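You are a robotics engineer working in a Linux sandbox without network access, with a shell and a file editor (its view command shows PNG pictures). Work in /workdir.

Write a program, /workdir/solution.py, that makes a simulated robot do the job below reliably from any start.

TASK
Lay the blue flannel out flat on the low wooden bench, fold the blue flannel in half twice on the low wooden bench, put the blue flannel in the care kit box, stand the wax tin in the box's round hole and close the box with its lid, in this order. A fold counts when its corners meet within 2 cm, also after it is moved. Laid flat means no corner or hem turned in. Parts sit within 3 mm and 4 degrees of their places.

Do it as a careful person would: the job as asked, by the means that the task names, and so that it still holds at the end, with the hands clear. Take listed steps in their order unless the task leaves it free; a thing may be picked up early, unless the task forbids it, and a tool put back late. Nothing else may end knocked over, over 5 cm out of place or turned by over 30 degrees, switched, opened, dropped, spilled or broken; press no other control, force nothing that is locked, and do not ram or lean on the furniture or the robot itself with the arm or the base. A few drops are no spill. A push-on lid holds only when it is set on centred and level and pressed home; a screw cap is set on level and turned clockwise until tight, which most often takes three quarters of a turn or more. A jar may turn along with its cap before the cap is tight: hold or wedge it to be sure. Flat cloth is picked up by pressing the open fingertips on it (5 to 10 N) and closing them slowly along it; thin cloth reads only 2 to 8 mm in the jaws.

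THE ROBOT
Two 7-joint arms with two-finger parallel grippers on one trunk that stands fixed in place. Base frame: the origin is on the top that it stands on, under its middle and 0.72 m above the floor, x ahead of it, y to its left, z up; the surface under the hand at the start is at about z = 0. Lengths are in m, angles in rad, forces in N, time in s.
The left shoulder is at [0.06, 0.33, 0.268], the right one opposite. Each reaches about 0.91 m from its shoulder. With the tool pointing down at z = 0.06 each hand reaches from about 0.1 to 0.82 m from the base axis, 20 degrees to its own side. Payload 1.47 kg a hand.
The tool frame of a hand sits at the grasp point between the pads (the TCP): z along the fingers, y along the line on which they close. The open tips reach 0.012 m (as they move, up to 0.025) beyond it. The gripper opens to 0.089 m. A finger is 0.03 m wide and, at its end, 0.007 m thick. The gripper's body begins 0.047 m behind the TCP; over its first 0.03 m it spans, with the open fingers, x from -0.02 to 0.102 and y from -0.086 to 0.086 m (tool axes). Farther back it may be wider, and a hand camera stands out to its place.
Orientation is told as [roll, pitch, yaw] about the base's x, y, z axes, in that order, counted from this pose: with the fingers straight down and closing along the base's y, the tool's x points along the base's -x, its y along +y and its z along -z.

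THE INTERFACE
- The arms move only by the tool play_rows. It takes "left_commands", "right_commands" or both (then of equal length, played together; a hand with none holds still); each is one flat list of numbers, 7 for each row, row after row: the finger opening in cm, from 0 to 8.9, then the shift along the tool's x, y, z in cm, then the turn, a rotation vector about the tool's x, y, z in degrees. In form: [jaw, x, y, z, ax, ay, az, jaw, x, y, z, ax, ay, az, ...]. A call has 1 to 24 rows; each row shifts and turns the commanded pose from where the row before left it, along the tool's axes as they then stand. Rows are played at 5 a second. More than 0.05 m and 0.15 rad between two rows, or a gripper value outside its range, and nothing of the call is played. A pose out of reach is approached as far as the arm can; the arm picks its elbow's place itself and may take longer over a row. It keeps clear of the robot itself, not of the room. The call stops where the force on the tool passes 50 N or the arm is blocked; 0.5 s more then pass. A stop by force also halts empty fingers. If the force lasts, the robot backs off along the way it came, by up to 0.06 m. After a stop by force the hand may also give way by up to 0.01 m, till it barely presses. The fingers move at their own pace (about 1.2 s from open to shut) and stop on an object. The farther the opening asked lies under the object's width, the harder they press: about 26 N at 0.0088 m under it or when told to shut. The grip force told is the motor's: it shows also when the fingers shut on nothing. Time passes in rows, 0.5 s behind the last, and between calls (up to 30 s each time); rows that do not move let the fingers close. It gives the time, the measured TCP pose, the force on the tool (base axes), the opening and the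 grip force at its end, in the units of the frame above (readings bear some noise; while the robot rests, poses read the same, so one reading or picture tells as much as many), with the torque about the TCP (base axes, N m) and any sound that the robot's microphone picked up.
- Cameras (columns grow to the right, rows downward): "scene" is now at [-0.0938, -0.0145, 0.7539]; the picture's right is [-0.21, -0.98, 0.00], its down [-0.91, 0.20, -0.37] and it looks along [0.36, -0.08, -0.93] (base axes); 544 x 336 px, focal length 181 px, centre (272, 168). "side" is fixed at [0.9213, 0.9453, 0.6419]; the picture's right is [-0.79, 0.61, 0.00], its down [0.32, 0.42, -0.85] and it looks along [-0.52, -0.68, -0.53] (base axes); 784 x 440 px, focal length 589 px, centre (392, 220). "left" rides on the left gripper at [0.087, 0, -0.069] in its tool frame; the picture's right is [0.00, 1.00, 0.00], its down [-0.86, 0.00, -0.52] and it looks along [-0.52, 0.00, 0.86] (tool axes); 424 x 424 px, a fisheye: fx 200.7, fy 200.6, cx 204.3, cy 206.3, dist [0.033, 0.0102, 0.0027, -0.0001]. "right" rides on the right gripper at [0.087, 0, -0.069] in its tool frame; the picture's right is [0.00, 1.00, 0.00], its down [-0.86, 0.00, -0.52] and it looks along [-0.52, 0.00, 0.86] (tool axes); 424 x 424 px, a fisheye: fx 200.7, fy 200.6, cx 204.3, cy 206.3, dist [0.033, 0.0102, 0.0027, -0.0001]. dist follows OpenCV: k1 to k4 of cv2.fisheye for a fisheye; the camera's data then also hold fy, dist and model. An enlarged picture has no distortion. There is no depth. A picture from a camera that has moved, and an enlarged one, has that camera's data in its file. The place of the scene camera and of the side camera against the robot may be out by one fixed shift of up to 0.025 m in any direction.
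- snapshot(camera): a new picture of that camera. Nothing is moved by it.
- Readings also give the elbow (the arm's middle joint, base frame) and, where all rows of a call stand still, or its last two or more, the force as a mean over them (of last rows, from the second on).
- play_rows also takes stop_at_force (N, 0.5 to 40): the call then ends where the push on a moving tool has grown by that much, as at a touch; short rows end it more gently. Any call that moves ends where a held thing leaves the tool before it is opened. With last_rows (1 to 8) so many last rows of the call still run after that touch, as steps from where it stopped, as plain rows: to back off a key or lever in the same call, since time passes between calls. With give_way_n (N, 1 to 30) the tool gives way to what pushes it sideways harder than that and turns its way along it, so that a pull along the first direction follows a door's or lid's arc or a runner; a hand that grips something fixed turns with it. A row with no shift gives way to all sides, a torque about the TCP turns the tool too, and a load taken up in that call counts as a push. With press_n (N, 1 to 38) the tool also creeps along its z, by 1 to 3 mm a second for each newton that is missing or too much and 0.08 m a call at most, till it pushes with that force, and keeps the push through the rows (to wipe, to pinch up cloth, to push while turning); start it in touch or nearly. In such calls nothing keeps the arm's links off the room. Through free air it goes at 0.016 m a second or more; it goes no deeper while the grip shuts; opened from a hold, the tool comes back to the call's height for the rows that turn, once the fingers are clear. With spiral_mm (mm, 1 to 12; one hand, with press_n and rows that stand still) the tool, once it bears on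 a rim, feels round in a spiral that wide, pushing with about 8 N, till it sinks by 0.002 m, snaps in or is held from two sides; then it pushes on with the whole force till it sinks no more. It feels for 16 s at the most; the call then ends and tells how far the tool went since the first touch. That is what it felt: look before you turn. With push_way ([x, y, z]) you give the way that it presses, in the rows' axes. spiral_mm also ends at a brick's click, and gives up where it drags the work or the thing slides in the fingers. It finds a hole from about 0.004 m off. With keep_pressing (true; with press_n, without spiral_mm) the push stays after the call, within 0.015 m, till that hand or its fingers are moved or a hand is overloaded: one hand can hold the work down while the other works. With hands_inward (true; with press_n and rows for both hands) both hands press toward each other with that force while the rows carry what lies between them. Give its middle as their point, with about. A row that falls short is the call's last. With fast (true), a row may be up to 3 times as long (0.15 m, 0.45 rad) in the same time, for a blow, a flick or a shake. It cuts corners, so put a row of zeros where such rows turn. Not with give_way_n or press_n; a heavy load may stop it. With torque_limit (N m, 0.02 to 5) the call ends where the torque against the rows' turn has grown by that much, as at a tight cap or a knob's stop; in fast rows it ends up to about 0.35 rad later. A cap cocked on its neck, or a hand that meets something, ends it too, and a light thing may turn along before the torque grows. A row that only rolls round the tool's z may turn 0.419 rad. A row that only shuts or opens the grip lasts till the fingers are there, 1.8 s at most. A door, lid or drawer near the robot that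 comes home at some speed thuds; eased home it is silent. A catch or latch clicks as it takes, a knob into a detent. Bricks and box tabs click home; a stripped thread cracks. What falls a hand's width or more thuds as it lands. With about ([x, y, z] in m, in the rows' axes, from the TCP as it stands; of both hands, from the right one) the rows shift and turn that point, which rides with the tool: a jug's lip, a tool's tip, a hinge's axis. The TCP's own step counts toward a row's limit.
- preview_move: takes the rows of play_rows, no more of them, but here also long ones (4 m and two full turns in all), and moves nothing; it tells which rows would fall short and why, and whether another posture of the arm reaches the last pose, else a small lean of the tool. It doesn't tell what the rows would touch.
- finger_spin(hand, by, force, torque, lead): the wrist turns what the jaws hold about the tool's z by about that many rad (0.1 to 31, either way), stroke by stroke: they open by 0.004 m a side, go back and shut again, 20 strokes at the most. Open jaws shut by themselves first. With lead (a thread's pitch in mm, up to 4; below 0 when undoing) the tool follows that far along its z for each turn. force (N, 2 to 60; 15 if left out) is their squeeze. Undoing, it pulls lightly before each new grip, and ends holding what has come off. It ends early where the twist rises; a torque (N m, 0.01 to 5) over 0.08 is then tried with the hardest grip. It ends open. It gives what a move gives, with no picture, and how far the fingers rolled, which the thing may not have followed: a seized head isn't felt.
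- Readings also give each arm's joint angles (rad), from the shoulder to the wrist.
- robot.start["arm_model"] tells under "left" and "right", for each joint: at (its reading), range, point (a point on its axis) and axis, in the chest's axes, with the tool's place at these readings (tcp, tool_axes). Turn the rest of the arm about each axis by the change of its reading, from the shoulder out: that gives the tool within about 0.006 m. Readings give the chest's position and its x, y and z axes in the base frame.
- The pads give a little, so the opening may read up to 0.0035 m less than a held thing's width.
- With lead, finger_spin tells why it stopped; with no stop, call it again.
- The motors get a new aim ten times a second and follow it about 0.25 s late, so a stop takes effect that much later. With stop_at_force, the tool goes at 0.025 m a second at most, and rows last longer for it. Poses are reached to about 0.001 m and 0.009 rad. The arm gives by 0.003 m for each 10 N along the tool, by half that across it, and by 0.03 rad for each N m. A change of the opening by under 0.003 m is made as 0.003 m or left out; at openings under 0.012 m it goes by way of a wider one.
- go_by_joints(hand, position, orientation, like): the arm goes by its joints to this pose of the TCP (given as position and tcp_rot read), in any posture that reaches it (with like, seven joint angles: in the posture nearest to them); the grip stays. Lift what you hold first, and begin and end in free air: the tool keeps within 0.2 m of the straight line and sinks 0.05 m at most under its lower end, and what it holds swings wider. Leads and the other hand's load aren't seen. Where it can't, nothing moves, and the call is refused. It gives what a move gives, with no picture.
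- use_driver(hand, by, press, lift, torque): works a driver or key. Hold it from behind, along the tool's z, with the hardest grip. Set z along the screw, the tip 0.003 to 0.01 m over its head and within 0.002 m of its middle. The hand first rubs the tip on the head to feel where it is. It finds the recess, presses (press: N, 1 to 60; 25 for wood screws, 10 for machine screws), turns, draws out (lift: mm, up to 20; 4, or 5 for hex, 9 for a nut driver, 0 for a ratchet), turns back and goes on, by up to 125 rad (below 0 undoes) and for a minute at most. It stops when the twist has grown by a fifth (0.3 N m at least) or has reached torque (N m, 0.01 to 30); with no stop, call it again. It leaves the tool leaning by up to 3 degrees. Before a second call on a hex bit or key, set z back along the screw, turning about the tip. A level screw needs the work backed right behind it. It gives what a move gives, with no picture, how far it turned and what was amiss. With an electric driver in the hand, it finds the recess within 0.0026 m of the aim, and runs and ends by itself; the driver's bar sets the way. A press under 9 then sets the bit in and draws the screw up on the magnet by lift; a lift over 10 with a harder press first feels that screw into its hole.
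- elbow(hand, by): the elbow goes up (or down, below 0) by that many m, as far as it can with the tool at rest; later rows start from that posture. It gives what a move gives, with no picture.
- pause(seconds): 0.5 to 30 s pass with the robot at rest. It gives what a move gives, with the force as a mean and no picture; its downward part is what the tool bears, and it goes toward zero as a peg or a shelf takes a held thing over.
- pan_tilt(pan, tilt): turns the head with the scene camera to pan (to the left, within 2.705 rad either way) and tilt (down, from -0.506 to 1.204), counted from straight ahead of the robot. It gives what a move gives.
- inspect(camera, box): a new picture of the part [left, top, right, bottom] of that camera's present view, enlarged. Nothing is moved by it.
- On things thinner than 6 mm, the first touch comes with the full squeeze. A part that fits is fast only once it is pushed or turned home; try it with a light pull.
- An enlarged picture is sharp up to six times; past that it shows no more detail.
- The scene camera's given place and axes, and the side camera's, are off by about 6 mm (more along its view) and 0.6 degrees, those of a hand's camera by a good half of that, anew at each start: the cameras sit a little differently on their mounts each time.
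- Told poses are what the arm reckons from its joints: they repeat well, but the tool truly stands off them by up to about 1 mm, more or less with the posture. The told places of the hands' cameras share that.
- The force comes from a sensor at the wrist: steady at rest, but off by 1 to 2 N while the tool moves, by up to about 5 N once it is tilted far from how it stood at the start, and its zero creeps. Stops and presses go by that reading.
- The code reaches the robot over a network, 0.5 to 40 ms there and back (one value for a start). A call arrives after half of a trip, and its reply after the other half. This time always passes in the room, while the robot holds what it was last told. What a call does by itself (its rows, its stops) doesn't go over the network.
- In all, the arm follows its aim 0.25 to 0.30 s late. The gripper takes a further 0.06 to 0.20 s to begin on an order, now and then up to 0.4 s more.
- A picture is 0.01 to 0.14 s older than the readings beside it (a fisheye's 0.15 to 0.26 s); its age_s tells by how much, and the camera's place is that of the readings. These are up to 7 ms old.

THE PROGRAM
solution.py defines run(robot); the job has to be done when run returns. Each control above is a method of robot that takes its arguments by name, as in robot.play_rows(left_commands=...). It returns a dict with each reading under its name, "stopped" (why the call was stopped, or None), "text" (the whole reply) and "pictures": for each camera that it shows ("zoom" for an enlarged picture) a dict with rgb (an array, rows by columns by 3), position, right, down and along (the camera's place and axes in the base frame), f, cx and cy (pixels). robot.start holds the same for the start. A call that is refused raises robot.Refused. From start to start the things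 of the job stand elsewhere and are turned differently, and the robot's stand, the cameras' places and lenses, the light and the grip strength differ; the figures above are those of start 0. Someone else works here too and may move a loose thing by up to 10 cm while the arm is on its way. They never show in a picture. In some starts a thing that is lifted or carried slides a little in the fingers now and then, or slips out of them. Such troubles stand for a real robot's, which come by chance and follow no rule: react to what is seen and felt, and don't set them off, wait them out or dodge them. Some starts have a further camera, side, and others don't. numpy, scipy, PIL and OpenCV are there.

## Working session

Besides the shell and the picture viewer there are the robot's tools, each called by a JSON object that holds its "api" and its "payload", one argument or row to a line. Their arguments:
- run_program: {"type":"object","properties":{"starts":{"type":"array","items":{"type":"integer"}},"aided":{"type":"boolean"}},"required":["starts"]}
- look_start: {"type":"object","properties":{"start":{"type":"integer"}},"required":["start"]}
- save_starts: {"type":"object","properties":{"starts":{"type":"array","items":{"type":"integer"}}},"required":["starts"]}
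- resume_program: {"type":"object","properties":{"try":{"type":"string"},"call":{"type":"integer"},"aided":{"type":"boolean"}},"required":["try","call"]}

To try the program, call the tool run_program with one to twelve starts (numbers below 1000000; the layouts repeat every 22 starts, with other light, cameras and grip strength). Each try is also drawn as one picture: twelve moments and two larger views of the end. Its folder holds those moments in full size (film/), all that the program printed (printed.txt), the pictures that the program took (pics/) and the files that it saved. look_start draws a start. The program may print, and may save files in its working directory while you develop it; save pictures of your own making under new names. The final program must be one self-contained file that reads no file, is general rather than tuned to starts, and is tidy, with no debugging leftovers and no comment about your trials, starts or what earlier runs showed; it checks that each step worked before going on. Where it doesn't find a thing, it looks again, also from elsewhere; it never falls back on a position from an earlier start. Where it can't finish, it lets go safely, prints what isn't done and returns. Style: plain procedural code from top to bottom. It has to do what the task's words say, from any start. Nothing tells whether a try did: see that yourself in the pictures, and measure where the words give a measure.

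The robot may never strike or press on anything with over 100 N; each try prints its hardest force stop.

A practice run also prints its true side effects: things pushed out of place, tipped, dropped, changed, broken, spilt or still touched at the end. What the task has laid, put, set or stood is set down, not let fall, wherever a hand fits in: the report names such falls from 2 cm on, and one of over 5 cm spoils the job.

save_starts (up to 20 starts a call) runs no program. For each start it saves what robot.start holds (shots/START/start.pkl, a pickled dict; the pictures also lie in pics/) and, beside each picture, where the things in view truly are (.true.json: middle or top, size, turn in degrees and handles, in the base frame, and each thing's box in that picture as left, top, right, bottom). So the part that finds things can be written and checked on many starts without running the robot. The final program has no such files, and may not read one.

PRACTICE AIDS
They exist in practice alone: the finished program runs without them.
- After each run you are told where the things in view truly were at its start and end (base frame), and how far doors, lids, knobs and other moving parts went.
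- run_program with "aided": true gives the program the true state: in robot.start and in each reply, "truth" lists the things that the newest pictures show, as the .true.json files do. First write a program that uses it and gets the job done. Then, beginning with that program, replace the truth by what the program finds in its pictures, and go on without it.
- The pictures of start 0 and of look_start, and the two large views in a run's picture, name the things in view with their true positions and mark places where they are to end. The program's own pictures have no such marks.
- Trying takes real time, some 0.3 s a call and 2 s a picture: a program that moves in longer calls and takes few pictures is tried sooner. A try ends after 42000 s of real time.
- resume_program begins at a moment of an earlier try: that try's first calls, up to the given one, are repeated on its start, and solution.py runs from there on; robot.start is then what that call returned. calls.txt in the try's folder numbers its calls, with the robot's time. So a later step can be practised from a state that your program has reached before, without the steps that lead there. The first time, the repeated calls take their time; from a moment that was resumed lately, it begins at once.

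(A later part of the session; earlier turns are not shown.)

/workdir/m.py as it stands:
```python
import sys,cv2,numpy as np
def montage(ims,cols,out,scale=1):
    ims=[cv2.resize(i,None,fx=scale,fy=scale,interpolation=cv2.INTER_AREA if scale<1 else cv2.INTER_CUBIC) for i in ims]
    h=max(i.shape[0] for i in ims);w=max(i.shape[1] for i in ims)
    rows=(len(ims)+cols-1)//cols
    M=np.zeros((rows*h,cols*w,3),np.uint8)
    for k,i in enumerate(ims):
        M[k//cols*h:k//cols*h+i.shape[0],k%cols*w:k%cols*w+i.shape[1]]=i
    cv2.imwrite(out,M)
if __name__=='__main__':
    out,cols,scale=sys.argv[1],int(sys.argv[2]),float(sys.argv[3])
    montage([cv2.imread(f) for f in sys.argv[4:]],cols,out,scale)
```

```bash
cd /workdir && cat src/find.py src/plan.py src/vis.py
```

```text
# ---------------------------------------------------------------- looking for things

SWEEPS = ([(0.69, 0.27), (0.47, 0.05), (0.25, -0.17)], [(0.3, 0.45), (0.55, -0.05), (0.22, 0.02)])
MIDDLE = np.array([0.45, 0.05])


def sweep(k):
    """Pictures of the whole bench, from high up."""
    TAG[0] = "sweep"
    return [look_down(xy, 0.42, -2.4, ahead=0.04) for xy in SWEEPS[k % 2]]


def guess(name, pics, centre, half):
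    """A thing's place in these pictures, or None. The lid may lie on the bench, on the box or against it."""
    rough, fit, heights = {"box": (rough_box, fit_box, [RIM]), "lid": (rough_lid, fit_lid, [LID_TOP, LID_SEATED, 0.03]),
                           "tin": (rough_tin, fit_rings, [TIN_TOP, TIN_TOP + 0.01])}[name]
    best, most = None, -1.0
    for z in heights:
        place = rough(pics, centre, half, z)
        if place is not None:
            place, share = fit(pics, place)
            best, most = (place, share) if share > most else (best, most)
        if most > 0.7:
            break
    return best, most


def search(name, pics=None):
    """The rough place of a thing, wherever on the bench it is."""
    for k in range(4):
        pics = pics or sweep(k)
        if name == "flannel":
            views = [view for view in (cloth_view(pic, pic["position"], 0.45) for pic in pics) if view]
            place = max(views, key=lambda view: view["area"] * (1 + view["whole"]))["centre"] if views else None
        else:
            place = guess(name, pics, MIDDLE, 0.55)[0]
        if place is not None:
            return place
        pics = None
    raise Trouble("the %s is nowhere to be seen" % name)


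def locate(name, yaw=None):
    """Measures the box, the lid or the tin from above; returns that picture."""
    for k in range(5):
        TAG[0] = name
        pic = look_down(AT[name], 0.22 if name == "tin" else 0.33, yaw, aside=(0, 0, 0.03, -0.03, 0)[k])
        place, share = guess(name, [pic], AT[name], 0.3)
        if place is None or (k == 2 and share < 0.4):
            AT[name] = search(name)
            continue
        moved, AT[name] = np.linalg.norm(place[:2] - AT[name][:2]), place
        check(name, place, share)
        if moved < 0.03 and share > (0.5 if k < 3 else 0.25):
            return pic
    raise Trouble("could not measure the " + name)


def margin_round(outline, margin):
    out = outline - outline.mean(0)
    return np.c_[outline + margin * out / np.linalg.norm(out, axis=1)[:, None], np.zeros(len(out))]


def see_flannel(height):
    """A view of the whole flannel from above, from an enlarged picture if that shows it whole."""
    for _ in range(5):
        TAG[0] = "flannel"
        z = 0.012 if "box" in AT and point_gaps(AT["flannel"], footprint("box")) < 0 else 0.002
        view = cloth_view(look_down(AT["flannel"], height), AT["flannel"], z=z)
        if view is None:
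            AT["flannel"] = search("flannel")
            continue
        AT["flannel"] = (view["outline"].min(0) + view["outline"].max(0)) / 2
        if view["whole"]:
            TAG[0] = "zoom"
            close = cloth_view(enlarged(view["pic"], margin_round(view["outline"], 0.02)), AT["flannel"], z=z)
            return close if close and close["whole"] else view
        height = min(height + 0.06, 0.45)
    raise Trouble("could not see the whole flannel")


def circle(hand, outline, enlarge=True):
    """Plain and enlarged pictures of what lies within an outline, from up to four sides."""
    centre, radius = cv2.minEnclosingCircle(outline.astype(np.float32))
    centre, height = np.array(centre), np.clip(2 * radius + 0.05, 0.28, 0.4)
    turns = angle_of(centre - SHOULDER[hand]) - 1.0 - 0.95 * np.arange(4)
    plain, close = [], []
    for yaw, ahead, aside, higher in zip(turns, (0.07, 0.04, 0.03, 0.08), (0.06, -0.06, 0.06, -0.06), (0.04, 0, 0, 0.04)):
        p = look_pose(hand, centre, height + higher, yaw, ahead, aside)
        if holds(other(hand)) and route_gap([(hand, p)]) < 0.015:
            continue
        TAG[0] = "survey"
        plain.append(look_from(hand, p))
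        TAG[0] = "close"
        if enlarge:
            close.append(enlarged(plain[-1], margin_round(outline, 0.02)))
    if not MOUNT[hand].any():
        calibrate(hand, ROBOT["bench pictures"] + plain, centre)
        ROBOT["bench pictures"] += plain
    return plain, close


def corners_around(hand, outline):
    """The likely corners of the flannel within an outline, and the flannel's own outline."""
    plain, close = ([view for view in (cloth_view(pic, outline.mean(0), 0.32) for pic in pics) if view] for pics in circle(hand, outline))
    if not plain:
        raise Trouble("the flannel is not where it was")
    corners = likely_corners(close)
    note_corners(corners)
    return corners, max(plain, key=lambda view: view["area"] * (1 + view["whole"]))["outline"]


def find_things(pics):
    for name in ("box", "lid", "tin"):
        AT[name] = search(name, pics)
        check(name, AT[name], 1)


def survey():
    """Finds all four things, and how the left camera sits on its hand."""
    pics = sweep(0)
    learn_bench(pics)
    ROBOT["bench pictures"] = list(pics)
    AT["flannel"] = search("flannel", pics)
    for k in range(3):
        circle("left", rectangle(AT["flannel"] + 0.1 * np.sign(k) * heading(2.5 * k), 0, (0.2, 0.2)), enlarge=False)
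        if MOUNT["left"].any():
            return find_things(pics)
    raise Trouble("could not find how the camera sits on the hand")

# ---------------------------------------------------------------- where to work

def rectangle(centre, yaw, size):
    """Corners, counter-clockwise."""
    a, b = heading(yaw) * size[0] / 2, left_of(heading(yaw)) * size[1] / 2
    return np.asarray(centre)[..., None, :2] + np.stack([a + b, b - a, -a - b, a - b], -2)


def outside(shape, other):
    """How far the points of other lie beyond the best-parting edge of a convex, counter-clockwise shape."""
    edges = np.roll(shape, -1, -2) - shape
    edges = edges / np.linalg.norm(edges, axis=-1, keepdims=True)
    return cross(other[..., None, :, :] - shape[..., :, None, :], edges[..., :, None, :]).min(-1).max(-1)


def inside(shape, other):
    """How far all points of other lie within a convex, counter-clockwise shape."""
    edges = np.roll(shape, -1, 0) - shape
    return (cross(edges[:, None], other[..., None, :, :] - shape[:, None]) / np.linalg.norm(edges, axis=1)[:, None]).min((-2, -1))


def shapes_gap(a, b):
    return np.maximum(outside(a, b), outside(b, a))


def footprint(name):
    return rectangle(AT[name], AT[name][2], BOX)


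def things():
    """The outlines of all that stands on the bench but the flannel."""
    return [footprint("box"), footprint("lid"), rectangle(AT["tin"], 0, (2 * TIN_RADIUS,) * 2), rectangle((0, 0), 0, (0.18, 0.12)),
            *(rectangle(SHOULDER[hand], 0, (0.13, 0.13)) for hand in HANDS)]


def clearance(shapes):
    """How far convex shapes stay from the things on the bench, and inside the part of it that those things mark out."""
    bench = cv2.convexHull(np.vstack(things()).astype(np.float32))[:, 0].astype(float)
    return np.min([0.02 + inside(bench, shapes)] + [shapes_gap(shapes, thing) for thing in things()], 0)


def finger_room(p):
    """The gap between the fingers of a hand that stands on the bench and the things on it."""
    return min(shapes_gap(rectangle(p, p[3], (0.03, p[6] + 0.02)), thing) for thing in things())


def point_gaps(points, shape):
    """How far each point lies outside a convex, counter-clockwise shape."""
    return outside(shape, points[..., None, :])


def places(yaws):
    """A grid of places in front of the robot, each with all these directions."""
    x, y, yaw = (g.ravel() for g in np.meshgrid(np.arange(0.24, 0.56, 0.01), np.arange(-0.3, 0.31, 0.01), yaws))
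    return np.stack([x, y], 1), heading(yaw)


def work_place(trailing):
    """Where to lay the flannel: its middle and the direction from the right hand to the left. trailing is +1 where the
    flannel is to lie to the left of that direction, else -1."""
    centre, along = places(np.radians(np.arange(0, 181, 7.5)))
    across = along * SIDE / 2
    ahead = left_of(across)
    front, rear = (1.3, 1.0) if trailing > 0 else (1.0, 1.3)
    room = clearance(centre[:, None] + np.stack([across + front * ahead, front * ahead - across, -across - rear * ahead, across - rear * ahead], 1))
    back = trailing * ahead
    arms = np.min([pair_room(centre + 0.9 * across + k * back, centre - 0.9 * across + k * back) for k in (1.5, -0.9)], 0)
    for hand, sign in zip(HANDS, (1, -1)):
        arms = np.minimum(arms, 0.665 - np.linalg.norm(centre + 0.9 * sign * across + 1.5 * back - SHOULDER[hand], axis=1))
    best = (np.minimum(room, arms + 0.015) + 0.1 * np.minimum(arms, 0.05) + 0.1 * np.minimum(room, 0.05)).argmax()
    log("work place", centre[best], along[best], "room", room[best], "arms", arms[best])
    return centre[best], along[best]


def drag_end(hand, anchor, start):
    """Where a hand can drag the flannel to, away from the anchor, so that it trails over free bench within the other hand's reach."""
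    way = heading(np.radians(np.arange(0, 360, 5)))
    end, tail, side = anchor + 0.37 * way, anchor + 0.1 * way, 0.07 * left_of(way)
    room = clearance(np.stack([end + side, tail + side, tail - side, end - side], 1))
    arms = pair_room(end, tail) if hand == "left" else pair_room(tail, end)
    best = (np.minimum(np.minimum(room, arms), 0.03) - 0.05 * np.linalg.norm(end - start, axis=1)).argmax()
    log("drag end", hand, anchor, end[best], room[best], arms[best])
    return end[best]


def spun(vectors, turn):
    vectors = np.asarray(vectors)
    return vectors[..., :1] * heading(turn) + vectors[..., 1:] * left_of(heading(turn))


def arm_room(paths, period):
    """The room for both arms and wrists along paths, given by stop and by choice. The hands may be turned by whole periods."""
    rooms = [pair_room(*(paths[hand][..., :2] + 0.3 * toward_of(paths[hand]) for hand in HANDS)).min(0)]
    for hand, path in paths.items():
        turns = wrist_turn(hand, path)
        rooms.append(0.12 * (2.85 - np.ptp(turns, axis=0) / 2 - np.abs(wrap((turns.max(0) + turns.min(0)) / 2, period))))
    return np.min(rooms, 0)


def side_by_side(ends, across):
    """The grips for the second fold, at the two long edges of the doubled flannel. The hands turn their cameras away from
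    each other and lean outward, so that the pads' outer corners bear on the edges."""
    return {hand: pose(ends[hand] - 0.017 * sign * across, 0.012, angle_of(-sign * across), 0.045, 0.25 * sign * across) for hand, sign in zip(HANDS, (1, -1))}


def second_room(middle, across):
    """The room for the grips of the second fold; across leads from the right hand to the left."""
    grips = side_by_side({"left": middle + SIDE / 4 * across, "right": middle - SIDE / 4 * across}, across)
    return arm_room({hand: grip[None] for hand, grip in grips.items()}, 2 * np.pi)


def before_second(middle, way):
    """How well a first fold that lies here suits the second."""
    return np.minimum(np.maximum(second_room(middle, way), second_room(middle, -way)), 0.025)


def way_into_box():
    """The middle of the felt, and the way to it over the box's near wall."""
    forward = heading(AT["box"][2])
    return AT["box"][:2] - 0.035 * left_of(forward), forward * np.sign(forward @ AT["box"][:2])


def before_box(middle, way):
    """How well a second fold that lies here suits being drawn into the box by its crease."""
    felt, forward = way_into_box()
    return 0.15 * np.minimum(((felt - 0.17 * forward - middle) * way).sum(-1), 0.08) + 0.015 * way @ forward


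def crease_ahead(grips):
    """How far ahead of the middle of a fold the fingertips lay it down: the gathered ridge lies down beyond them."""
    return SIDE / 4 + 0.0145 - grips["left"][6] / 2


def landing_place(grips, landing, outlook):
    """Where to lay a fold down: its middle, the way from there to its crease, and how far the hands turn meanwhile."""
    pivot, across = (grips["left"][:2] + grips["right"][:2]) / 2, grips["left"][:2] - grips["right"][:2]
    turns = angle_of(across) + np.radians(np.arange(-67.5, 68, 7.5))
    middle, way = places(np.r_[turns - np.pi / 2, turns + np.pi / 2])
    turn, length = wrap(angle_of(left_of(way)) - angle_of(across), np.pi), np.linalg.norm(across) + 0.03
    paths = {hand: np.array([np.broadcast_to(grip, (len(turn), 7))] + [
        pose(middle + (crease_ahead(grips) - behind) * way + spun(grip[:2] - pivot, turn), z, grip[3] + turn, 0, spun(toward_of(grip), turn) + tip * way)
        for behind, z, tip in (landing[0], (-0.03, 0.01, landing[-1][2]))]) for hand, grip in grips.items()}
    rooms = np.array([clearance(rectangle(middle - 0.01 * way, angle_of(way), (0.2, length))),
                      shapes_gap(rectangle(middle + 0.1 * way, angle_of(way), (0.14, length)), footprint("box")),
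                      arm_room(paths, 2 * np.pi if length < 0.2 else np.pi)])
    best = (2 * np.minimum(rooms.min(0), 0.02) + 0.1 * np.minimum(rooms, 0.06).sum(0) + outlook(middle, way) - 0.003 * np.abs(turn)).argmax()
    log("landing", middle[best], "way %.0f turn %.0f" % (np.degrees(angle_of(way[best])), np.degrees(turn[best])), rooms[:, best], outlook(middle[best], way[best]).round(3))
    return middle[best], way[best], turn[best]

# ---------------------------------------------------------------- cameras

MOUNT = {"left": np.zeros(6), "right": np.zeros(6)}


def frame(pic, mount=None):
    """Place and axes (columns: right, down, along) of a picture's camera, with the mount's error taken out."""
    axes = np.stack([pic["right"], pic["down"], pic["along"]], 1)
    if mount is None:
        mount = MOUNT.get(pic.get("camera"), np.zeros(6))
    return pic["position"] + axes @ mount[:3], axes @ Rot.from_rotvec(mount[3:]).as_matrix()


def bend(pic, t):
    k = pic["dist"]
    return t * (1 + k[0] * t**2 + k[1] * t**4 + k[2] * t**6 + k[3] * t**8)


def project(pic, points, mount=None):
    eye, axes = frame(pic, mount)
    d = (np.asarray(points, float) - eye) @ axes
    if pic.get("model") == "fisheye":
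        r = np.hypot(d[..., 0], d[..., 1]) + 1e-12
        scale = bend(pic, np.arctan2(r, d[..., 2])) / r
    else:
        scale = 1 / np.maximum(d[..., 2], 1e-6)
    return d[..., :2] * scale[..., None] * [pic["f"], pic.get("fy", pic["f"])] + [pic["cx"] - HALF_PX, pic["cy"] - HALF_PX]


def rays(pic, pixels, mount=None):
    eye, axes = frame(pic, mount)
    xy = (np.asarray(pixels, float) - [pic["cx"] - HALF_PX, pic["cy"] - HALF_PX]) / [pic["f"], pic.get("fy", pic["f"])]
    if pic.get("model") == "fisheye":
        r = np.linalg.norm(xy, axis=-1, keepdims=True) + 1e-12
        grid = np.linspace(0, 1.5, 600)
        xy = xy / r * np.tan(np.interp(r, bend(pic, grid), grid))
    d = np.concatenate([xy, np.ones_like(xy[..., :1])], -1) @ axes.T
    return eye, d / np.linalg.norm(d, axis=-1, keepdims=True)


def on_plane(pic, pixels, z, mount=None):
    eye, d = rays(pic, pixels, mount)
    return eye + d * ((z - eye[2]) / d[..., 2:])


def clear_view(pic, pixels):
    """Which pixels show the room, and not the gripper or the lens's rim."""
    u, v = pixels[..., 0], pixels[..., 1]
    h, w = pic["rgb"].shape[:2]
    ok = (u >= 1) & (v >= 1) & (u <= w - 2) & (v <= h - 2)
    if pic.get("model") == "fisheye":
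        ok &= (np.hypot(u - pic["cx"], v - pic["cy"]) < 212) & (v < pic["cy"] + 22)
    return ok


def top_view(pic, centre, half, z, cell=0.001):
    """The picture laid on the plane at height z: image (rows along x, columns along y), valid mask, cell centres."""
    steps = (np.arange(int(round(2 * half / cell))) + 0.5) * cell - half
    x, y = np.meshgrid(centre[0] + steps, centre[1] + steps, indexing="ij")
    points = np.stack([x, y, np.full_like(x, z)], -1)
    uv = project(pic, points).astype(np.float32)
    image = cv2.remap(np.ascontiguousarray(pic["rgb"], np.float32), uv[..., 0], uv[..., 1], cv2.INTER_CUBIC)
    return np.clip(image, 0, 255), clear_view(pic, uv), points


def peak_offset(a, b, c):
    return 0.5 * (a - c) / min(a - 2 * b + c, -1e-9)


def long_edges(fine, valid):
    """Where a band-passed view shows the outlines of things, as against the small marks of the bench."""
    strong = ((np.abs(fine) > 0.07) & valid).astype(np.uint8)
    _, labels, stats, _ = cv2.connectedComponentsWithStats(strong)
    long = np.maximum(stats[:, cv2.CC_STAT_WIDTH], stats[:, cv2.CC_STAT_HEIGHT]) > 35
    long[0] = False
    return long[labels]


def calibrate(camera, pics, centre):
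    """Finds how a camera really sits on its hand, from the bench's marks as several pictures show them."""
    size, reach = 11, 15
    matches = []
    views = []
    for pic in pics:
        image, valid, points = top_view(pic, centre, 0.32, 0.0)
        grey = np.log(image.mean(2) + 8)
        fine = cv2.GaussianBlur(grey, (0, 0), 1.3) - cv2.GaussianBlur(grey, (0, 0), 6)
        valid &= np.linalg.norm(points[..., :2] - pic["position"][:2], axis=-1) < 1.3 * pic["position"][2]
        valid &= (image[..., 0] > image[..., 2]) & ~long_edges(fine, valid)
        views.append((fine, cv2.erode(valid.astype(np.uint8), np.ones((2 * size + 5,) * 2), borderValue=0)))
    for a, b in combinations(range(len(pics)), 2):
        both = views[a][1] & views[b][1] & (camera in (pics[a]["camera"], pics[b]["camera"]))
        both[:size + reach] = both[-size - reach:] = both[:, :size + reach] = both[:, -size - reach:] = 0
        spots = cv2.goodFeaturesToTrack(views[a][0], 120, 0.001, 14, mask=both, blockSize=9)
        for j, i in ([] if spots is None else spots[:, 0].astype(int)):
            patch = views[a][0][i - size:i + size + 1, j - size:j + size + 1]
            wide = size + reach
            score = cv2.matchTemplate(views[b][0][i - wide:i + wide + 1, j - wide:j + wide + 1], patch, cv2.TM_CCOEFF_NORMED)
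            m, n = np.unravel_index(score.argmax(), score.shape)
            rivals = score[np.hypot(*(np.indices(score.shape) - [[[m]], [[n]]])) > 4.5].max()
            if score[m, n] < max(0.7, rivals + 0.15) or not (0 < m < 2 * reach and 0 < n < 2 * reach):
                continue
            shift = [m - reach + peak_offset(*score[m - 1:m + 2, n]), n - reach + peak_offset(*score[m, n - 1:n + 2]), 0]
            matches.append((a, b, project(pics[a], points[i, j]), project(pics[b], points[i, j] + 0.001 * np.array(shift))))
    if len(matches) < 20:
        return False
    index = np.array([m[:2] for m in matches])
    pixels = np.array([m[2:] for m in matches])

    def misfit(mount):
        seen = np.zeros((len(matches), 2, 2))
        for k, pic in enumerate(pics):
            seen[index == k] = on_plane(pic, pixels[index == k], 0.0, mount if pic["camera"] == camera else None)[:, :2]
        return np.r_[(seen[:, 0] - seen[:, 1]).ravel() * 1000, mount[:3] * 100, mount[3:] * 60]

    mount = np.zeros(6)
    for scale in (3.0, 1.0, 0.4):
        mount = least_squares(misfit, mount, loss="cauchy", f_scale=scale, x_scale=0.003).x
    agree = np.linalg.norm(misfit(mount)[:-6].reshape(-1, 2), axis=1) < 1.0
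    log("calibration", len(matches), agree.sum(), np.median(np.abs(misfit(mount)[:-6])), mount * 1000)
    if agree.sum() < 15:
        return False
    MOUNT[camera] = mount
    return True
```

```bash
cd /workdir && cat src/clothvis.py; ./st.sh 040 260
```

```text
# ---------------------------------------------------------------- seeing the flannel

def tints(image):
    """Logarithms of green to red and of blue to green: colour, whatever the brightness."""
    image = cv2.GaussianBlur(image, (0, 0), 0.8) + 3
    return np.log(image[..., 1] / image[..., 0]), np.log(image[..., 2] / image[..., 1])


def cloth_mask(image, valid, least_blue):
    """The flannel in a top view: the bluish patch that holds the most plain blue."""
    green, blue = tints(image)
    core = valid & (blue > 0.03) & (green + blue > 0.15) & (image[..., 2] > 25)
    loose = (valid & (blue > least_blue) & (green + blue > -0.12)).astype(np.uint8)
    count, labels = cv2.connectedComponents(cv2.morphologyEx(loose, cv2.MORPH_OPEN, np.ones((2, 2))) & loose, connectivity=4)
    votes = np.bincount(labels[core], minlength=count)
    votes[0] = 0
    if votes.max() < 300:
        return np.zeros_like(loose)
    mask = cv2.dilate((labels == votes.argmax()).astype(np.uint8), np.ones((3, 3))) & loose
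    outlines = cv2.findContours(mask, cv2.RETR_EXTERNAL, cv2.CHAIN_APPROX_NONE)[0]
    return cv2.drawContours(np.zeros_like(mask), [max(outlines, key=cv2.contourArea)], -1, 1, cv2.FILLED)


def outline_of(mask, points):
    """The outline of a mask in the base frame, counter-clockwise, a point every millimetre."""
    cells = max(cv2.findContours(mask, cv2.RETR_EXTERNAL, cv2.CHAIN_APPROX_NONE)[0], key=len)[:, 0]
    line = gaussian_filter1d(points[cells[:, 1], cells[:, 0], :2], 1.0, axis=0, mode="wrap")
    if cross(line, np.roll(line, -1, 0)).sum() < 0:
        line = line[::-1]
    line = np.vstack([line, line[:1]])
    run = np.r_[0, np.cumsum(np.linalg.norm(np.diff(line, axis=0), axis=1))]
    at = np.arange(0, run[-1], 0.001)
    return np.stack([np.interp(at, run, line[:, 0]), np.interp(at, run, line[:, 1])], 1)


def cross(a, b):
    return a[..., 0] * b[..., 1] - a[..., 1] * b[..., 0]


def unit(v):
    return np.asarray(v, float) / (np.linalg.norm(v) + 1e-12)


def fit_line(points):
    """Middle, direction (from the first point to the last) and scatter of a run of points."""
    middle = points.mean(0)
    _, spread, axes = np.linalg.svd(points - middle, full_matrices=False)
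    return middle, axes[0] * np.sign(axes[0] @ (points[-1] - points[0])), spread[1] / np.sqrt(len(points))


def meet(p, d, q, e):
    return p + d * cross(q - p, e) / (cross(d, e) + 1e-12)


def cloth_view(pic, centre, half=0.3, z=0.002):
    """What one picture shows of the flannel, or None."""
    image, valid, points = top_view(pic, centre, half, z)
    least_blue = -0.13
    if "box" in AT:
        least_blue = np.where(point_gaps(points[..., :2], footprint("box")) < 0.004, 0.06, least_blue)
    mask = cloth_mask(image, valid, least_blue)
    if mask.sum() < 3000:
        return None
    outline = outline_of(mask, points)
    cells = np.round((outline - points[0, 0, :2]) / 0.001).astype(int).clip(0, len(mask) - 1)
    rim = cv2.erode(valid.astype(np.uint8), np.ones((7, 7)), borderValue=0)[cells[:, 0], cells[:, 1]] == 0
    return {"pic": pic, "eye": frame(pic)[0], "mask": mask, "points": points, "outline": outline, "rim": rim,
            "whole": not rim.any(), "area": mask.sum() * 1e-6, "centre": points[mask > 0][:, :2].mean(0)}


def straight_run(line, k, way):
    """The outline as it leaves its point k one way: a place on it, its direction, and for how many millimetres it is straight."""
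    middle, direction, _ = fit_line(line[(k + way * np.arange(3, 17)) % len(line)])
    for length in range(20, 64, 4):
        longer = fit_line(line[(k + way * np.arange(3, length + 1)) % len(line)])
        if longer[2] > 0.0006 + 4e-6 * length:
            return middle, direction, length - 4
        if length <= 32:
            middle, direction, _ = longer
    return middle, direction, 60


def tips_of(view):
    """The pointed places of the outline, each with the two hems that leave it, counter-clockwise first."""
    line = view["outline"]
    back, ahead = line - np.roll(line, 9, 0), np.roll(line, -9, 0) - line
    turn = np.arctan2(cross(back, ahead), (back * ahead).sum(1))
    tips = []
    for k in np.flatnonzero((turn > 0.65) & (turn == maximum_filter1d(turn, 17, mode="wrap")) & ~view["rim"]):
        (p, d, run_d), (q, e, run_e) = straight_run(line, k, 1), straight_run(line, k, -1)
        point, angle = meet(p, d, q, e), np.degrees(np.arccos(np.clip(d @ e, -1, 1)))
        blunt = np.linalg.norm(point - line[k])
        doubt = max(angle - 95, 0) / 25 + 600 * min(blunt, 0.01) - min(run_d, run_e) / 60
        tips.append({"point": point if blunt < 0.008 else line[k], "hems": np.array([d, e]), "runs": (run_d, run_e), "doubt": doubt, "eye": view["eye"]})
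    return tips


def crossing(eyes, points):
    """Where the rays from these eyes through these points of the bench meet, and by how much they miss each other."""
    ways = np.c_[points, np.full(len(points), 0.002)] - eyes
    ways /= np.linalg.norm(ways, axis=1)[:, None]
    across = np.eye(3) - ways[:, :, None] * ways[:, None]
    point = np.linalg.solve(across.sum(0) + np.diag([0, 0, 1e-4]), np.einsum("kij,kj->i", across, eyes))
    return point, np.linalg.norm(np.einsum("kij,kj->ki", across, point - eyes), axis=1).max()


def likely_corners(views):
    """The tips that several views show, the least doubtful first: a true corner lies on the bench, square and with straight
    hems, and the end of a fold doesn't."""
    groups = []
    for tip in sorted((tip for view in views for tip in tips_of(view)), key=lambda tip: tip["doubt"]):
        for group in groups:
            if (np.linalg.norm(group[0]["point"] - tip["point"]) < 0.014 and unit(group[0]["hems"].sum(0)) @ unit(tip["hems"].sum(0)) > 0.7
                    and not any(np.allclose(known["eye"], tip["eye"]) for known in group)):
                group.append(tip)
                break
        else:
            groups.append([tip])
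    corners = []
    for group in (group for group in groups if len(group) > 1):
        every = {key: np.array([tip[key] for tip in group]) for key in group[0]}
        point, miss = crossing(every["eye"], every["point"])
        doubt = np.median(every["doubt"]) + 250 * np.clip(point[2], 0.002, 0.014) + 500 * miss + len(views) - len(group) - 1
        corners.append({"point": point[:2], "hems": np.array([unit(hem) for hem in np.median(every["hems"], 0)]),
                        "runs": np.median(every["runs"], 0), "doubt": doubt})
    return sorted(corners, key=lambda corner: corner["doubt"])


def neighbours(corners, outline):
    """Pairs of corners that one hem may join, the likeliest first; each corner's side tells which of its hems that is."""
    line = gaussian_filter1d(outline, 4.0, axis=0, mode="wrap")
    at = [np.linalg.norm(line - corner["point"], axis=1).argmin() for corner in corners]
    pairs = []
    for (a, start), (b, end) in permutations(zip(corners, at), 2):
        count, chord = (end - start) % len(line), b["point"] - a["point"]
        path = np.vstack([a["point"], np.roll(line, -start, 0)[:count + 1], b["point"]])
        length, apart = np.linalg.norm(np.diff(path, axis=0), axis=1).sum(), np.linalg.norm(chord)
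        straight = ramp(apart, 0.22, 0.27) * ramp(np.abs(cross(unit(chord), path - a["point"])).max(), 0.035, 0.015)
        passed = sum(max(3.5 - corner["doubt"], 0) for corner, k in zip(corners, at) if 15 < (k - start) % len(line) < count - 15)
        misfit = max(length - 0.305, 0) * 60 + max(0.22 - length, 0) * 30 + max(apart - 0.3, 0) * 200
        pairs.append((a["doubt"] + b["doubt"] + misfit + passed - 3 * straight, dict(a, side=0), dict(b, side=1)))
    return sorted(pairs, key=lambda pair: pair[0])


def frame_of(view):
    """The corners of the smallest rectangle round the outline, counter-clockwise."""
    rough = cv2.boxPoints(cv2.minAreaRect((view["outline"] * 1000).astype(np.float32))).astype(float) / 1000
    return rough if cross(rough[1] - rough[0], rough[2] - rough[1]) > 0 else rough[::-1]


def corners_of(view):
    """The four tips of a flannel that lies squarely, counter-clockwise."""
    line, rough, corners = view["outline"], frame_of(view), []
    for k in range(4):
        way = unit(unit(rough[k] - rough[k - 1]) + unit(rough[k] - rough[k - 3]))
        far = line @ way
        tip = line[far > far.max() - 0.002].mean(0)
        corners.append(tip + way * (far.max() + 0.0013 - tip @ way))
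    return np.array(corners)


def bluntness(view):
    """How far the outline stays, at its worst corner, from where the two edges next to that corner would meet."""
    line, rough, gaps = view["outline"], frame_of(view), []
    for k in range(4):
        ways = [unit(rough[k - 3] - rough[k]), unit(rough[k - 1] - rough[k])]
        edges = []
        for way, inward in (ways, ways[::-1]):
            along, inside = (line - rough[k]) @ way, (line - rough[k]) @ inward
            near = (along > 0.018) & (along < 0.07) & (inside < np.minimum(0.8 * along, 0.035))
            edges += fit_line(line[near])[:2] if near.sum() > 15 else (rough[k], way)
        gaps.append(np.linalg.norm(line - meet(*edges), axis=1).min())
    return max(gaps)


def side_lengths(corners):
    return np.linalg.norm(np.roll(corners, -1, 0) - corners, axis=1)


def squarely(view):
    """Whether the outline has four corners and not much besides."""
    return bluntness(view) < 0.012 and inside(corners_of(view), view["outline"]) > -0.032


def folds_shown(view, lenient=False):
    """How many neat folds the outline tells of: 0 where the flannel lies flat, None where it is neither flat nor neatly folded."""
    sides, share, gap = np.sort(side_lengths(corners_of(view))), view["area"] / SIDE**2, bluntness(view)
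    short, long = np.sort(side_lengths(frame_of(view))[:2])
    log("shape", "share %.3f" % share, sides, "rect %.3f %.3f gap %.4f" % (short, long, gap))
    if share > 0.965 and sides[0] > 0.286 - 0.004 * lenient and gap < 0.008:
        return 0
    if 0.47 < share and short < 0.157 and 0.29 < sides[2] and long < 0.31 and gap < 0.01:
        return 1
    if 0.235 < share and long < 0.161 and gap < 0.016:
        return 2
    return None
== start2
 29s s- a0.28 [ 89 100] o0.28 z64: (l2* r3) tease l2(24,24):70 tease r3(60,44):59 share0.85 
 66s s- a0.32 [ 90 103] o0.32 z57: (l2* r3) tease l2(28,16):70 
 93s s- a0.39 [103 133 181 228] o0.39 z50: (l2* r3) (26,60)z0.2 l2.4 (40,34)z0.0 r2.8 span281 
 160s s- a0.94 D14/14 [273 285 291 293] o0.93 z21: hem0 300 lx:44/rx:23 
 181s s0 a1.00 D17/18 [287 289 292 297] o0.98 z7: diag 13 in45 pull10.2 
 201s s0 a1.00 D-4/-4 [289 294 295 297] o0.99 z7: way-50 turn-7 tip0.35 l2.8/r2.8 sym-129,-130,125,132 l2.8/r2.8 
 241s s1 a0.52 [3 5] o0.51 z11: hem l way11 turn-30 tip0.55 
   in10 p7 l3.5/r3.5 sym129,-133,-133,129 l3.5/r3.5 
 282s s2 a0.27 [11] o0.26 z13: l10.9 l10.5 l10.9 
 307s s2 a0.26 [19] o0.28 z33: @309
 l52.2 !! stopped in row 11 (left hand): the held thing left the tool;  l52.2 !! stopped in row 11 (left hand): the held thing left the tool;  l5.3 !! the fingers missed l51.4 held x-0.0 z-15.0 s1.07/0.95 touch-1.1 top36.7 tin off1.4 @440
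== start3
 33s s- a0.30 [ 97 108] o0.29 z58: (l2* r3) tease l2(60,30):70 tease r3(60,18):70 share0.62 
 67s s- a0.36 [116 120 136 214] o0.34 z51: (l2* rx)drag212 tease l2(24,46):70 
 94s s- a0.39 [106 121 177 189] o0.37 z47: (l2* r3) (24,60)z-0.1 l2.9 (48,52)z0.4 r2.9 span286 
 169s s- a0.97 D18/12 [272 278 287 295] o0.95 z16: hem0 310 lx:42/rx:38 
 189s s0 a1.01 D13/13 [287 289 293 294] o0.98 z7: diag 13 in45 pull8.7 
 209s s0 a1.03 D-1/-0 [292 294 295 296] o1.00 z6: way130 turn-7 tip0.35 l3.2/r2.9 sym-131,-130,128,130 l2.9/r2.9 
 252s s1 a0.53 [2 3] o0.51 z10: hem r way-6 turn-45 tip0.55 
   in10 p7 l5.3/r5.3 sym130,-132,-133,130 l4.8/r4.8 
 286s s2 a0.28 [31] o0.27 z15: l7.2 l4.3 l4.3 
 313s s2 a0.27 [12] o0.26 z20: @315
 l51.2 held x13.1 z-13.0 s1.23/1.17 !! the tin has slid in the fingers l51.2 held x0.4 z-13.0 s1.03/1.20 touch9.3 spiral1.0 top36.4 tin off2.3 @380
 lid z12.4 t0.3 l24.0 held x0.4 z1.2 a-0.2 s0.96 touch0.6 lid z49.9 t0.4 top47.3 pressed47.3 @429
== start6
 30s s- a0.35 [ 89 111] o0.35 z52: (l2* rx)drag180 tease l2(60,30):70 
 57s s- a0.33 [ 89 110] o0.33 z52: (l2* rx)drag135 tease l2(28,50):70 
 84s s- a0.36 [102 103] o0.37 z47: (l2* rx)drag123 (36,60)z-0.3 l6.5 (lx* r3) (40,60)z0.1 r2.7 span276 
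 166s s- a0.88 [239 284 286 288] o0.87 z25: hem0 295 lx:78/rx:11 
 187s s- a0.94 D35/33 [271 283 290 293] o0.93 z20: (lx r0*)drag31 (60,60)z0.1 r2.7 (l1 rx*) (60,60)z0.3 l3.2 span262 
 272s s- a0.99 D23/19 [277 287 290 292] o0.98 z14: hem0 279 lx:32/rx:32 
 292s s0 a1.01 D12/11 [290 292 293 295] o1.00 z7: diag 13 in45 pull8.1 
 310s s0 a1.00 D-4/-2 [290 291 293 294] o1.00 z7: way-49 turn-15 tip0.35 l4.5/r3.2 sym-117,-128,129,141 l2.5/r2.7 
 352s s- a0.54 [15 34] o0.54 z15: (lx* rx) (60,60)z1.3 l4.0 (60,60)z1.0 r4.7 span281 LIMIT
== start9
 28s s- a0.30 [ 95 109] o0.30 z62: (l2* rx)drag169 tease l2(38,32):70 
 56s s- a0.35 [106 108] o0.36 z47: (l2* r3) (60,58)z0.9 l2.9 (60,60)z-0.3 r2.9 span270 
 129s s- a0.98 D22/19 [277 286 290 293] o0.97 z11: hem0 297 lx:31/rx:21 
 150s s- a0.99 D21/19 [286 287 294 297] o0.99 z7: hem1 288 lx:32/r0:32 
 171s s0 a1.01 D9/7 [291 294 294 297] o1.00 z7: diag 13 in45 pull6.6 
 190s s0 a1.01 D-5/-5 [293 294 295 297] o1.00 z8: way137 turn-7 tip0.35 l2.3/r2.3 sym-130,-132,128,130 l2.3/r2.3 
 225s s1 a0.52 [4 5] o0.51 z11: hem r way-5 turn-53 tip0.55 
   in10 p7 l3.5/r2.9 sym131,-131,-131,131 
   in10 p11 l3.5/r2.9 sym127,-132,-132,128 
   in15 p14 l4.1/r3.2 sym126,-133,-133,127 l4.1/r2.9 
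 306s s- a0.30 [67] o0.30 z28: shake l2.9 
 343s s- a0.37 [35 58] o0.38 z33: (lx* rx) tease lx(36,36):70 tease rx(32,60):70 share0.40 
 376s s- a0.38 [37 53] o0.39 z24: (lx* rx) (52,32)z2.8 tease lx(52,32):70 LIMIT
== start10
 28s s- a0.32 [ 96 108] o0.32 z53: (lx r0*)drag5 tease lx(28,24):70 tease r0(40,16):70 share1.00 refused 
 67s s- a0.45 [143 161 206 216] o0.45 z44: (l2* r3) (60,60)z-0.2 l2.7 (60,60)z-0.2 r2.7 span276 
 140s s- a0.98 D20/14 [282 285 285 294] o0.97 z17: hem0 304 lx:28/rx:19 
 162s s- a0.99 D17/16 [282 289 294 295] o0.99 z9: hem1 282 lx:27/rx:36 
 184s s0 a1.00 D8/6 [293 293 293 295] o1.00 z7: diag 13 in45 pull6.4 
 203s s0 a1.01 D-0/-1 [292 294 294 296] o1.00 z7: way-63 turn-22 tip0.35 l2.7/r2.7 sym-132,-133,126,129 l2.7/r2.7 
 246s s1 a0.52 [2 5] o0.52 z10: hem l way4 turn-22 tip0.55 
   in3 p11 l6.0/r3.2 sym131,-132,-135,128 l4.8/r3.2 
 289s s2 a0.27 [13] o0.27 z15: l7.6 l4.4 l4.4 
 315s s2 a0.26 [10] o0.27 z21: @318
 l51.6 !! stopped in row 22 (left hand): the held thing left the tool;  l50.4 held x0.4 z-13.0 s0.98/0.96 touch-0.1 top36.3 tin off1.2 @394
 lid z11.0 t1.2 l24.0 held x1.7 z0.3 a-0.4 s1.00 touch0.2 lid z48.9 t0.4 top46.9 pressed46.9 @441
== start13
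 28s s- a0.29 [ 97 117] o0.28 z55: (l2* r3) tease l2(60,24):70 
 55s s- a0.35 [101 117] o0.36 z46: (l2* r3) (60,60)z0.2 l2.3 (60,60)z0.1 r2.3 span281 
 121s s- a0.98 D24/15 [276 281 289 292] o0.96 z15: hem0 303 lx:41/rx:41 
 141s s0 a1.00 D17/16 [288 288 293 295] o0.99 z7: diag 13 in45 pull9.7 
 160s s0 a1.02 D0/-1 [290 294 294 296] o1.00 z7: way127 turn-7 tip0.35 l3.2/r2.9 sym-131,-132,109,128 l3.2/r2.9 
 201s s- a0.53 [ 8 17] o0.52 z16: (l1* r0) tease l1(16,60):67 
 227s s- a0.52 [ 8 18] o0.51 z18: (lx r0*)drag64 (60,60)z1.2 r2.3 (l1 rx*) (16,60)z1.2 l4.4 span262 
 304s s- a0.51 [12 14] o0.49 z16: shake l6.8 
 334s s- a0.35 [30 68] o0.35 z34: (l2* rx)drag35 tease rx(60,48):70 
 370s s- a0.35 [29 80] o0.36 z35: (l2* rx)drag22 (60,60)z1.2 l2.3 (60,60)z1.3 r3.6 span291 LIMIT
== start15
 31s s- a0.29 [ 81 108] o0.29 z58: (l2* rx)drag212 tease l2(60,20):70 
 59s s- a0.34 [ 93 107] o0.35 z45: (l2* rx)drag202 tease l2(60,16):70 
 86s s- a0.39 [111 123 179 203] o0.40 z38: (l2* rx)drag222 (60,54)z0.4 l2.8 (lx* r0) (60,22)z2.3 tease r0(60,22):70 (lx* r3) (60,60)z-0.1 r2.1 span252 
 205s s- a0.98 D18/11 [273 289 290 295] o0.96 z15: hem0 279 lx:29/r3:23 
 227s s- a1.00 D33/21 [283 285 289 292] o0.99 z12: hem1 289 l1:13/r0:1 
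 248s s- a1.01 D25/16 [281 284 295 297] o0.99 z12: hem2 291 l2:31/r3:12 
 269s s0 a1.00 D19/11 [288 293 295 296] o0.99 z15: diag 13 in45 pull8.0 
 290s s0 a1.00 D6/-3 [287 293 293 296] o0.99 z16: way-68 turn-22 tip0.35 l2.3/r2.8 sym-132,-131,130,126 l2.3/r2.8 
 330s s1 a0.52 [ 5 18] o0.52 z17: hem l way7 turn-15 tip0.55 
   in3 p11 l2.8/r3.2 sym129,-134,-132,118 
   in10 p11 l4.8/r3.9 sym130,-133,-133,120 l4.8/r3.9 
 391s s2 a0.27 [23] o0.27 z21: l6.9 l4.8 l4.8 
 420s s2 a0.25 [27] o0.26 z32: @423
== start16
 34s s- a0.25 [ 89 118] o0.25 z54: (l2* r3)drag43 tease l2(26,56):70 
 62s s- a0.33 [ 90 116] o0.33 z45: (l2* r3) (48,60)z-0.1 l2.7 (60,56)z-0.3 r2.7 span281 
 129s s- a0.96 D23/14 [273 282 283 289] o0.96 z16: hem0 298 lx:25/rx:42 
 150s s0 a0.99 D28/17 [285 286 286 289] o0.98 z11: diag 13 in45 pull9.8 
 170s s- a1.00 D9/-1 [284 287 289 291] o0.98 z11: hem1 289 l2:0/rx:32 
 192s s- a1.00 D3/-9 [282 286 295 296] o0.99 z11: hem2 297 l1:27/r0:22 
 215s s- a1.00 D7/-5 [283 287 294 297] o1.00 z11: hem0 292 lx:15/rx:29 
 238s s- a1.01 D6/-3 [287 287 294 295] o0.99 z11: hem1 294 l2:2/rx:29 
 262s s- a1.01 D3/-7 [284 286 294 298] o0.99 z11: hem2 299 lx:26/r0:12 
 284s s- a1.00 D7/-5 [284 285 291 296] o0.99 z11: (l1* r0) (60,60)z0.6 l2.1 (60,60)z0.1 r2.7 span286 
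 358s s- a0.98 D34/15 [267 269 269 285] o0.98 z15: hem0 293 lx:46/rx:46 
 378s s- a1.00 D31/7 [278 279 284 287] o1.00 z11: (lx* r0) (20,60)z0.9 l2.7 (60,60)z0.6 r2.7 span262 LIMIT
== start17
 30s s- a0.31 [ 89 103] o0.30 z50: (l2* r3) tease l2(60,22):70 tease r3(60,16):62 share0.83 
 64s s- a0.38 [130 135 169 223] o0.38 z57: (l2* rx)drag159 tease l2(60,22):70 
 90s s- a0.48 [116 150 222 237] o0.48 z54: (l2* r3) (60,60)z0.2 l2.3 (60,60)z0.0 r2.6 span291 
 158s s- a0.97 D12/14 [274 285 289 295] o0.95 z15: hem0 304 lx:44/rx:31 
 178s s0 a1.00 D11/12 [287 288 292 295] o0.98 z8: diag 13 in45 pull8.5 refused 
 202s s0 a1.02 D-0/2 [290 293 294 296] o1.00 z7: diag 13 in45 pull5.0 
 221s s0 a1.01 D-4/-3 [288 293 294 295] o0.99 z7: way-154 turn68 tip0.35 l2.6/r2.6 sym-128,-131,127,132 l2.6/r2.6 
 266s s1 a0.53 [4 6] o0.52 z11: hem l way109 turn-8 tip0.55 
   in10 p11 l3.3/r5.0 sym-130,128,129,-134 l2.6/r4.3 
 310s s- a0.33 [98] o0.31 z41: shake l6.9 
 348s s- a0.17 [83] o0.17 z47: !! no corner can be taken 
 385s s- a0.17 [83] o0.17 z47: !! no corner can be taken 
 420s s- a0.17 [83] o0.17 z47: shake l3.6 LIMIT
== start18
 31s s- a0.30 [ 83 107] o0.30 z64: (l2* r3) tease l2(60,30):70 tease r3(60,42):70 share0.66 refused 
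 66s s- a0.36 [ 97 112] o0.36 z54: (l2* r3) (48,50)z-0.5 l2.5 (60,52)z0.5 r2.5 span291 
 126s s- a0.96 D13/19 [273 284 287 296] o0.95 z16: hem0 301 lx:41/rx:41 
 147s s0 a1.00 D16/18 [284 290 295 296] o0.98 z8: diag 13 in45 pull10.3 
 170s s0 a1.01 D-4/-2 [291 292 296 296] o1.00 z7: way126 turn-8 tip0.35 l2.8/r2.8 sym-131,-132,126,131 l2.8/r2.8 
 212s s1 a0.52 [1 5] o0.51 z11: hem r way6 turn-30 tip0.55 
   in10 p11 l3.7/r3.7 sym124,-133,-133,127 l3.7/r3.7 
 247s s2 a0.27 [18] o0.27 z13: l7.7 l4.0 l4.0 
 273s s2 a0.26 [13] o0.26 z18: @275
 l0.0 !! the fingers missed l49.9 !! stopped in row 6 (left hand): the held thing left the tool;  l50.8 held x2.5 z-15.0 s1.10/1.08 touch6.9 spiral-4.5 top36.0 tin off1.0 @406
 lid z10.5 t0.3 l23.9 held x1.3 z1.5 a0.2 s0.94 touch0.1 lid z48.4 t0.4 top47.0 pressed47.0 @452
== start19
 31s s- a0.29 [ 79 113] o0.30 z62: (l2* r3) (60,60)z-0.2 l4.4 (60,60)z0.1 r2.7 span281 
 106s s- a0.98 D19/17 [277 284 289 293] o0.96 z13: hem0 302 lx:42/rx:42 
 128s s0 a1.00 D16/14 [287 288 292 296] o0.99 z7: diag 13 in45 pull8.9 
 149s s0 a1.01 D1/-1 [289 294 295 296] o0.99 z8: way-59 turn-15 tip0.35 l2.7/r2.7 sym-131,-129,126,130 l2.7/r2.7 
 188s s1 a0.53 [2 4] o0.51 z11: hem l way9 turn-22 tip0.55 
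   in10 p11 l4.0/r4.0 sym131,-131,-131,129 l3.6/r3.6 
 229s s2 a0.27 [13] o0.27 z15: l7.6 l4.4 l4.0 
 253s s2 a0.26 [9] o0.26 z21: @255
 l51.7 !! stopped in row 23 (left hand): the held thing left the tool;  l50.4 held x0.7 z-13.0 s0.99/0.99 !! stopped in row 6 (left hand): the held thing left the tool;  !! could not measure the tin l51.7 !! stopped in row 16 (left hand): the held thing left t
== start21
 30s s- a0.28 [ 68 113] o0.28 z51: (l2* r3) (56,54)z-0.2 l2.4 (58,52)z-0.4 r2.9 span281 
 100s s- a0.97 D19/20 [277 280 284 294] o0.96 z17: hem0 304 lx:42/rx:42 
 122s s0 a0.99 D12/16 [285 289 292 295] o0.99 z12: diag 13 in45 pull9.6 
 141s s0 a1.00 D-9/-4 [286 291 293 294] o0.98 z11: way128 turn-8 tip0.35 l2.9/r2.9 sym-128,-131,124,132 l2.9/r2.9 
 183s s1 a0.51 [2 7] o0.51 z12: hem r way0 turn-38 tip0.55 
   in10 p11 l4.0/r2.9 sym125,-132,-132,129 
   in15 p14 l4.0/r3.2 sym123,-135,-136,125 l4.0/r2.9 
 238s s2 a0.27 [17] o0.26 z20: l5.6 l4.8 l4.8 
 263s s2 a0.26 [15] o0.26 z26: @265
 l50.8 !! stopped in row 11 (left hand): the held thing left the tool;  l7.6 !! the fingers missed l51.6 !! stopped in row 5 (left hand): the held thing left the tool;  l50.8 !! stopped in row 7 (left hand): the held thing left the tool;  l52.0 held x-0.7 z-13
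 @416
```

```bash
cd /workdir && cat dev.py | head -60; ls runs | tail -20; for s in 6 13 19 18; do d=$(ls -d runs/040*_start$s 2>/dev/null || ls -d runs/040/*$s); echo $d; done; cat st.sh
```

```text
import glob,json,sys,pickle,os,time
from m import montage
for _f in ('head','vis','clothvis','motion','rigid','plan'):
    if os.path.exists(f'/workdir/src/{_f}.py'): exec(open(f'/workdir/src/{_f}.py').read())
np.set_printoptions(precision=4,suppress=True,linewidth=170)
def log(*a): print(*a)
def loadpic(f,camera=None):
    p=json.load(open(f.replace('.png','.json')))
    for k in('position','right','down','along'):p[k]=np.array(p[k])
    p['rgb']=cv2.imread(f)[...,::-1].copy()
    p['camera']=camera or f.split('_')[-1][:-4]
    return p
def load(i):
    s=pickle.load(open(f'/workdir/shots/{i}/start.pkl','rb'));th={}
    for f in glob.glob(f'/workdir/shots/{i}/pics/*.true.json'):
        for t in json.load(open(f))['things']: th[t['name']]=t
    for k,p in s['pictures'].items(): p['camera']=k
    return s,th
def events(d):
    ev=pickle.load(open(glob.glob(d+'/**/events.pkl',recursive=True)[0],'rb'))
    fs=[f for f in sorted(glob.glob(d+'/pics/*.png')) if not os.path.basename(f).startswith('000_')]
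    fs=fs[-len(ev):] if len(fs)>len(ev) else fs
    for e,f in zip(ev,fs): e['file']=f
    return ev
def evpic(e):
    MOUNT.update(e['mount']); return loadpic(e['file'],e['camera'])
def etruth(e,name):
    for t in e['truth'] or []:
        if t['name']==name: return t
def disp(im): return np.ascontiguousarray(np.clip(im,0,255).astype(np.uint8)[::-1,::-1,::-1])
def dpx(c,half,P,cell=0.001): return (int(round((c[1]+half-P[1])/cell-.5)),int(round((c[0]+half-P[0])/cell-.5)))
def label(im,t):
    im=np.ascontiguousarray(im); cv2.putText(im,t,(3,16),0,.55,(0,0,0),3); cv2.putText(im,t,(3,16),0,.55,(255,255,255),1); return im
039_start17
039_start18
039_start19
039_start2
039_start21
039_start3
039_start6
039_start9
040_start10
040_start13
040_start15
040_start16
040_start17
040_start18
040_start19
040_start2
040_start21
040_start3
040_start6
040_start9
runs/040_start6
runs/040_start13
runs/040_start19
runs/040_start18
#!/bin/bash
# usage: st.sh NNN [width]
for d in $(ls -d runs/$1_start* | sort -t t -k3 -n); do echo "== ${d#*_}"; sed -n '/STAT/,$p' $d/log.txt | grep -v '^ *$' | grep -v STAT | sed 's/sNone/s-/; s/!! the flannel would not lie as it should/LIMIT/; s/drag0 / /g; s/pair//g' | cut -c1-${2:-230}; done
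```

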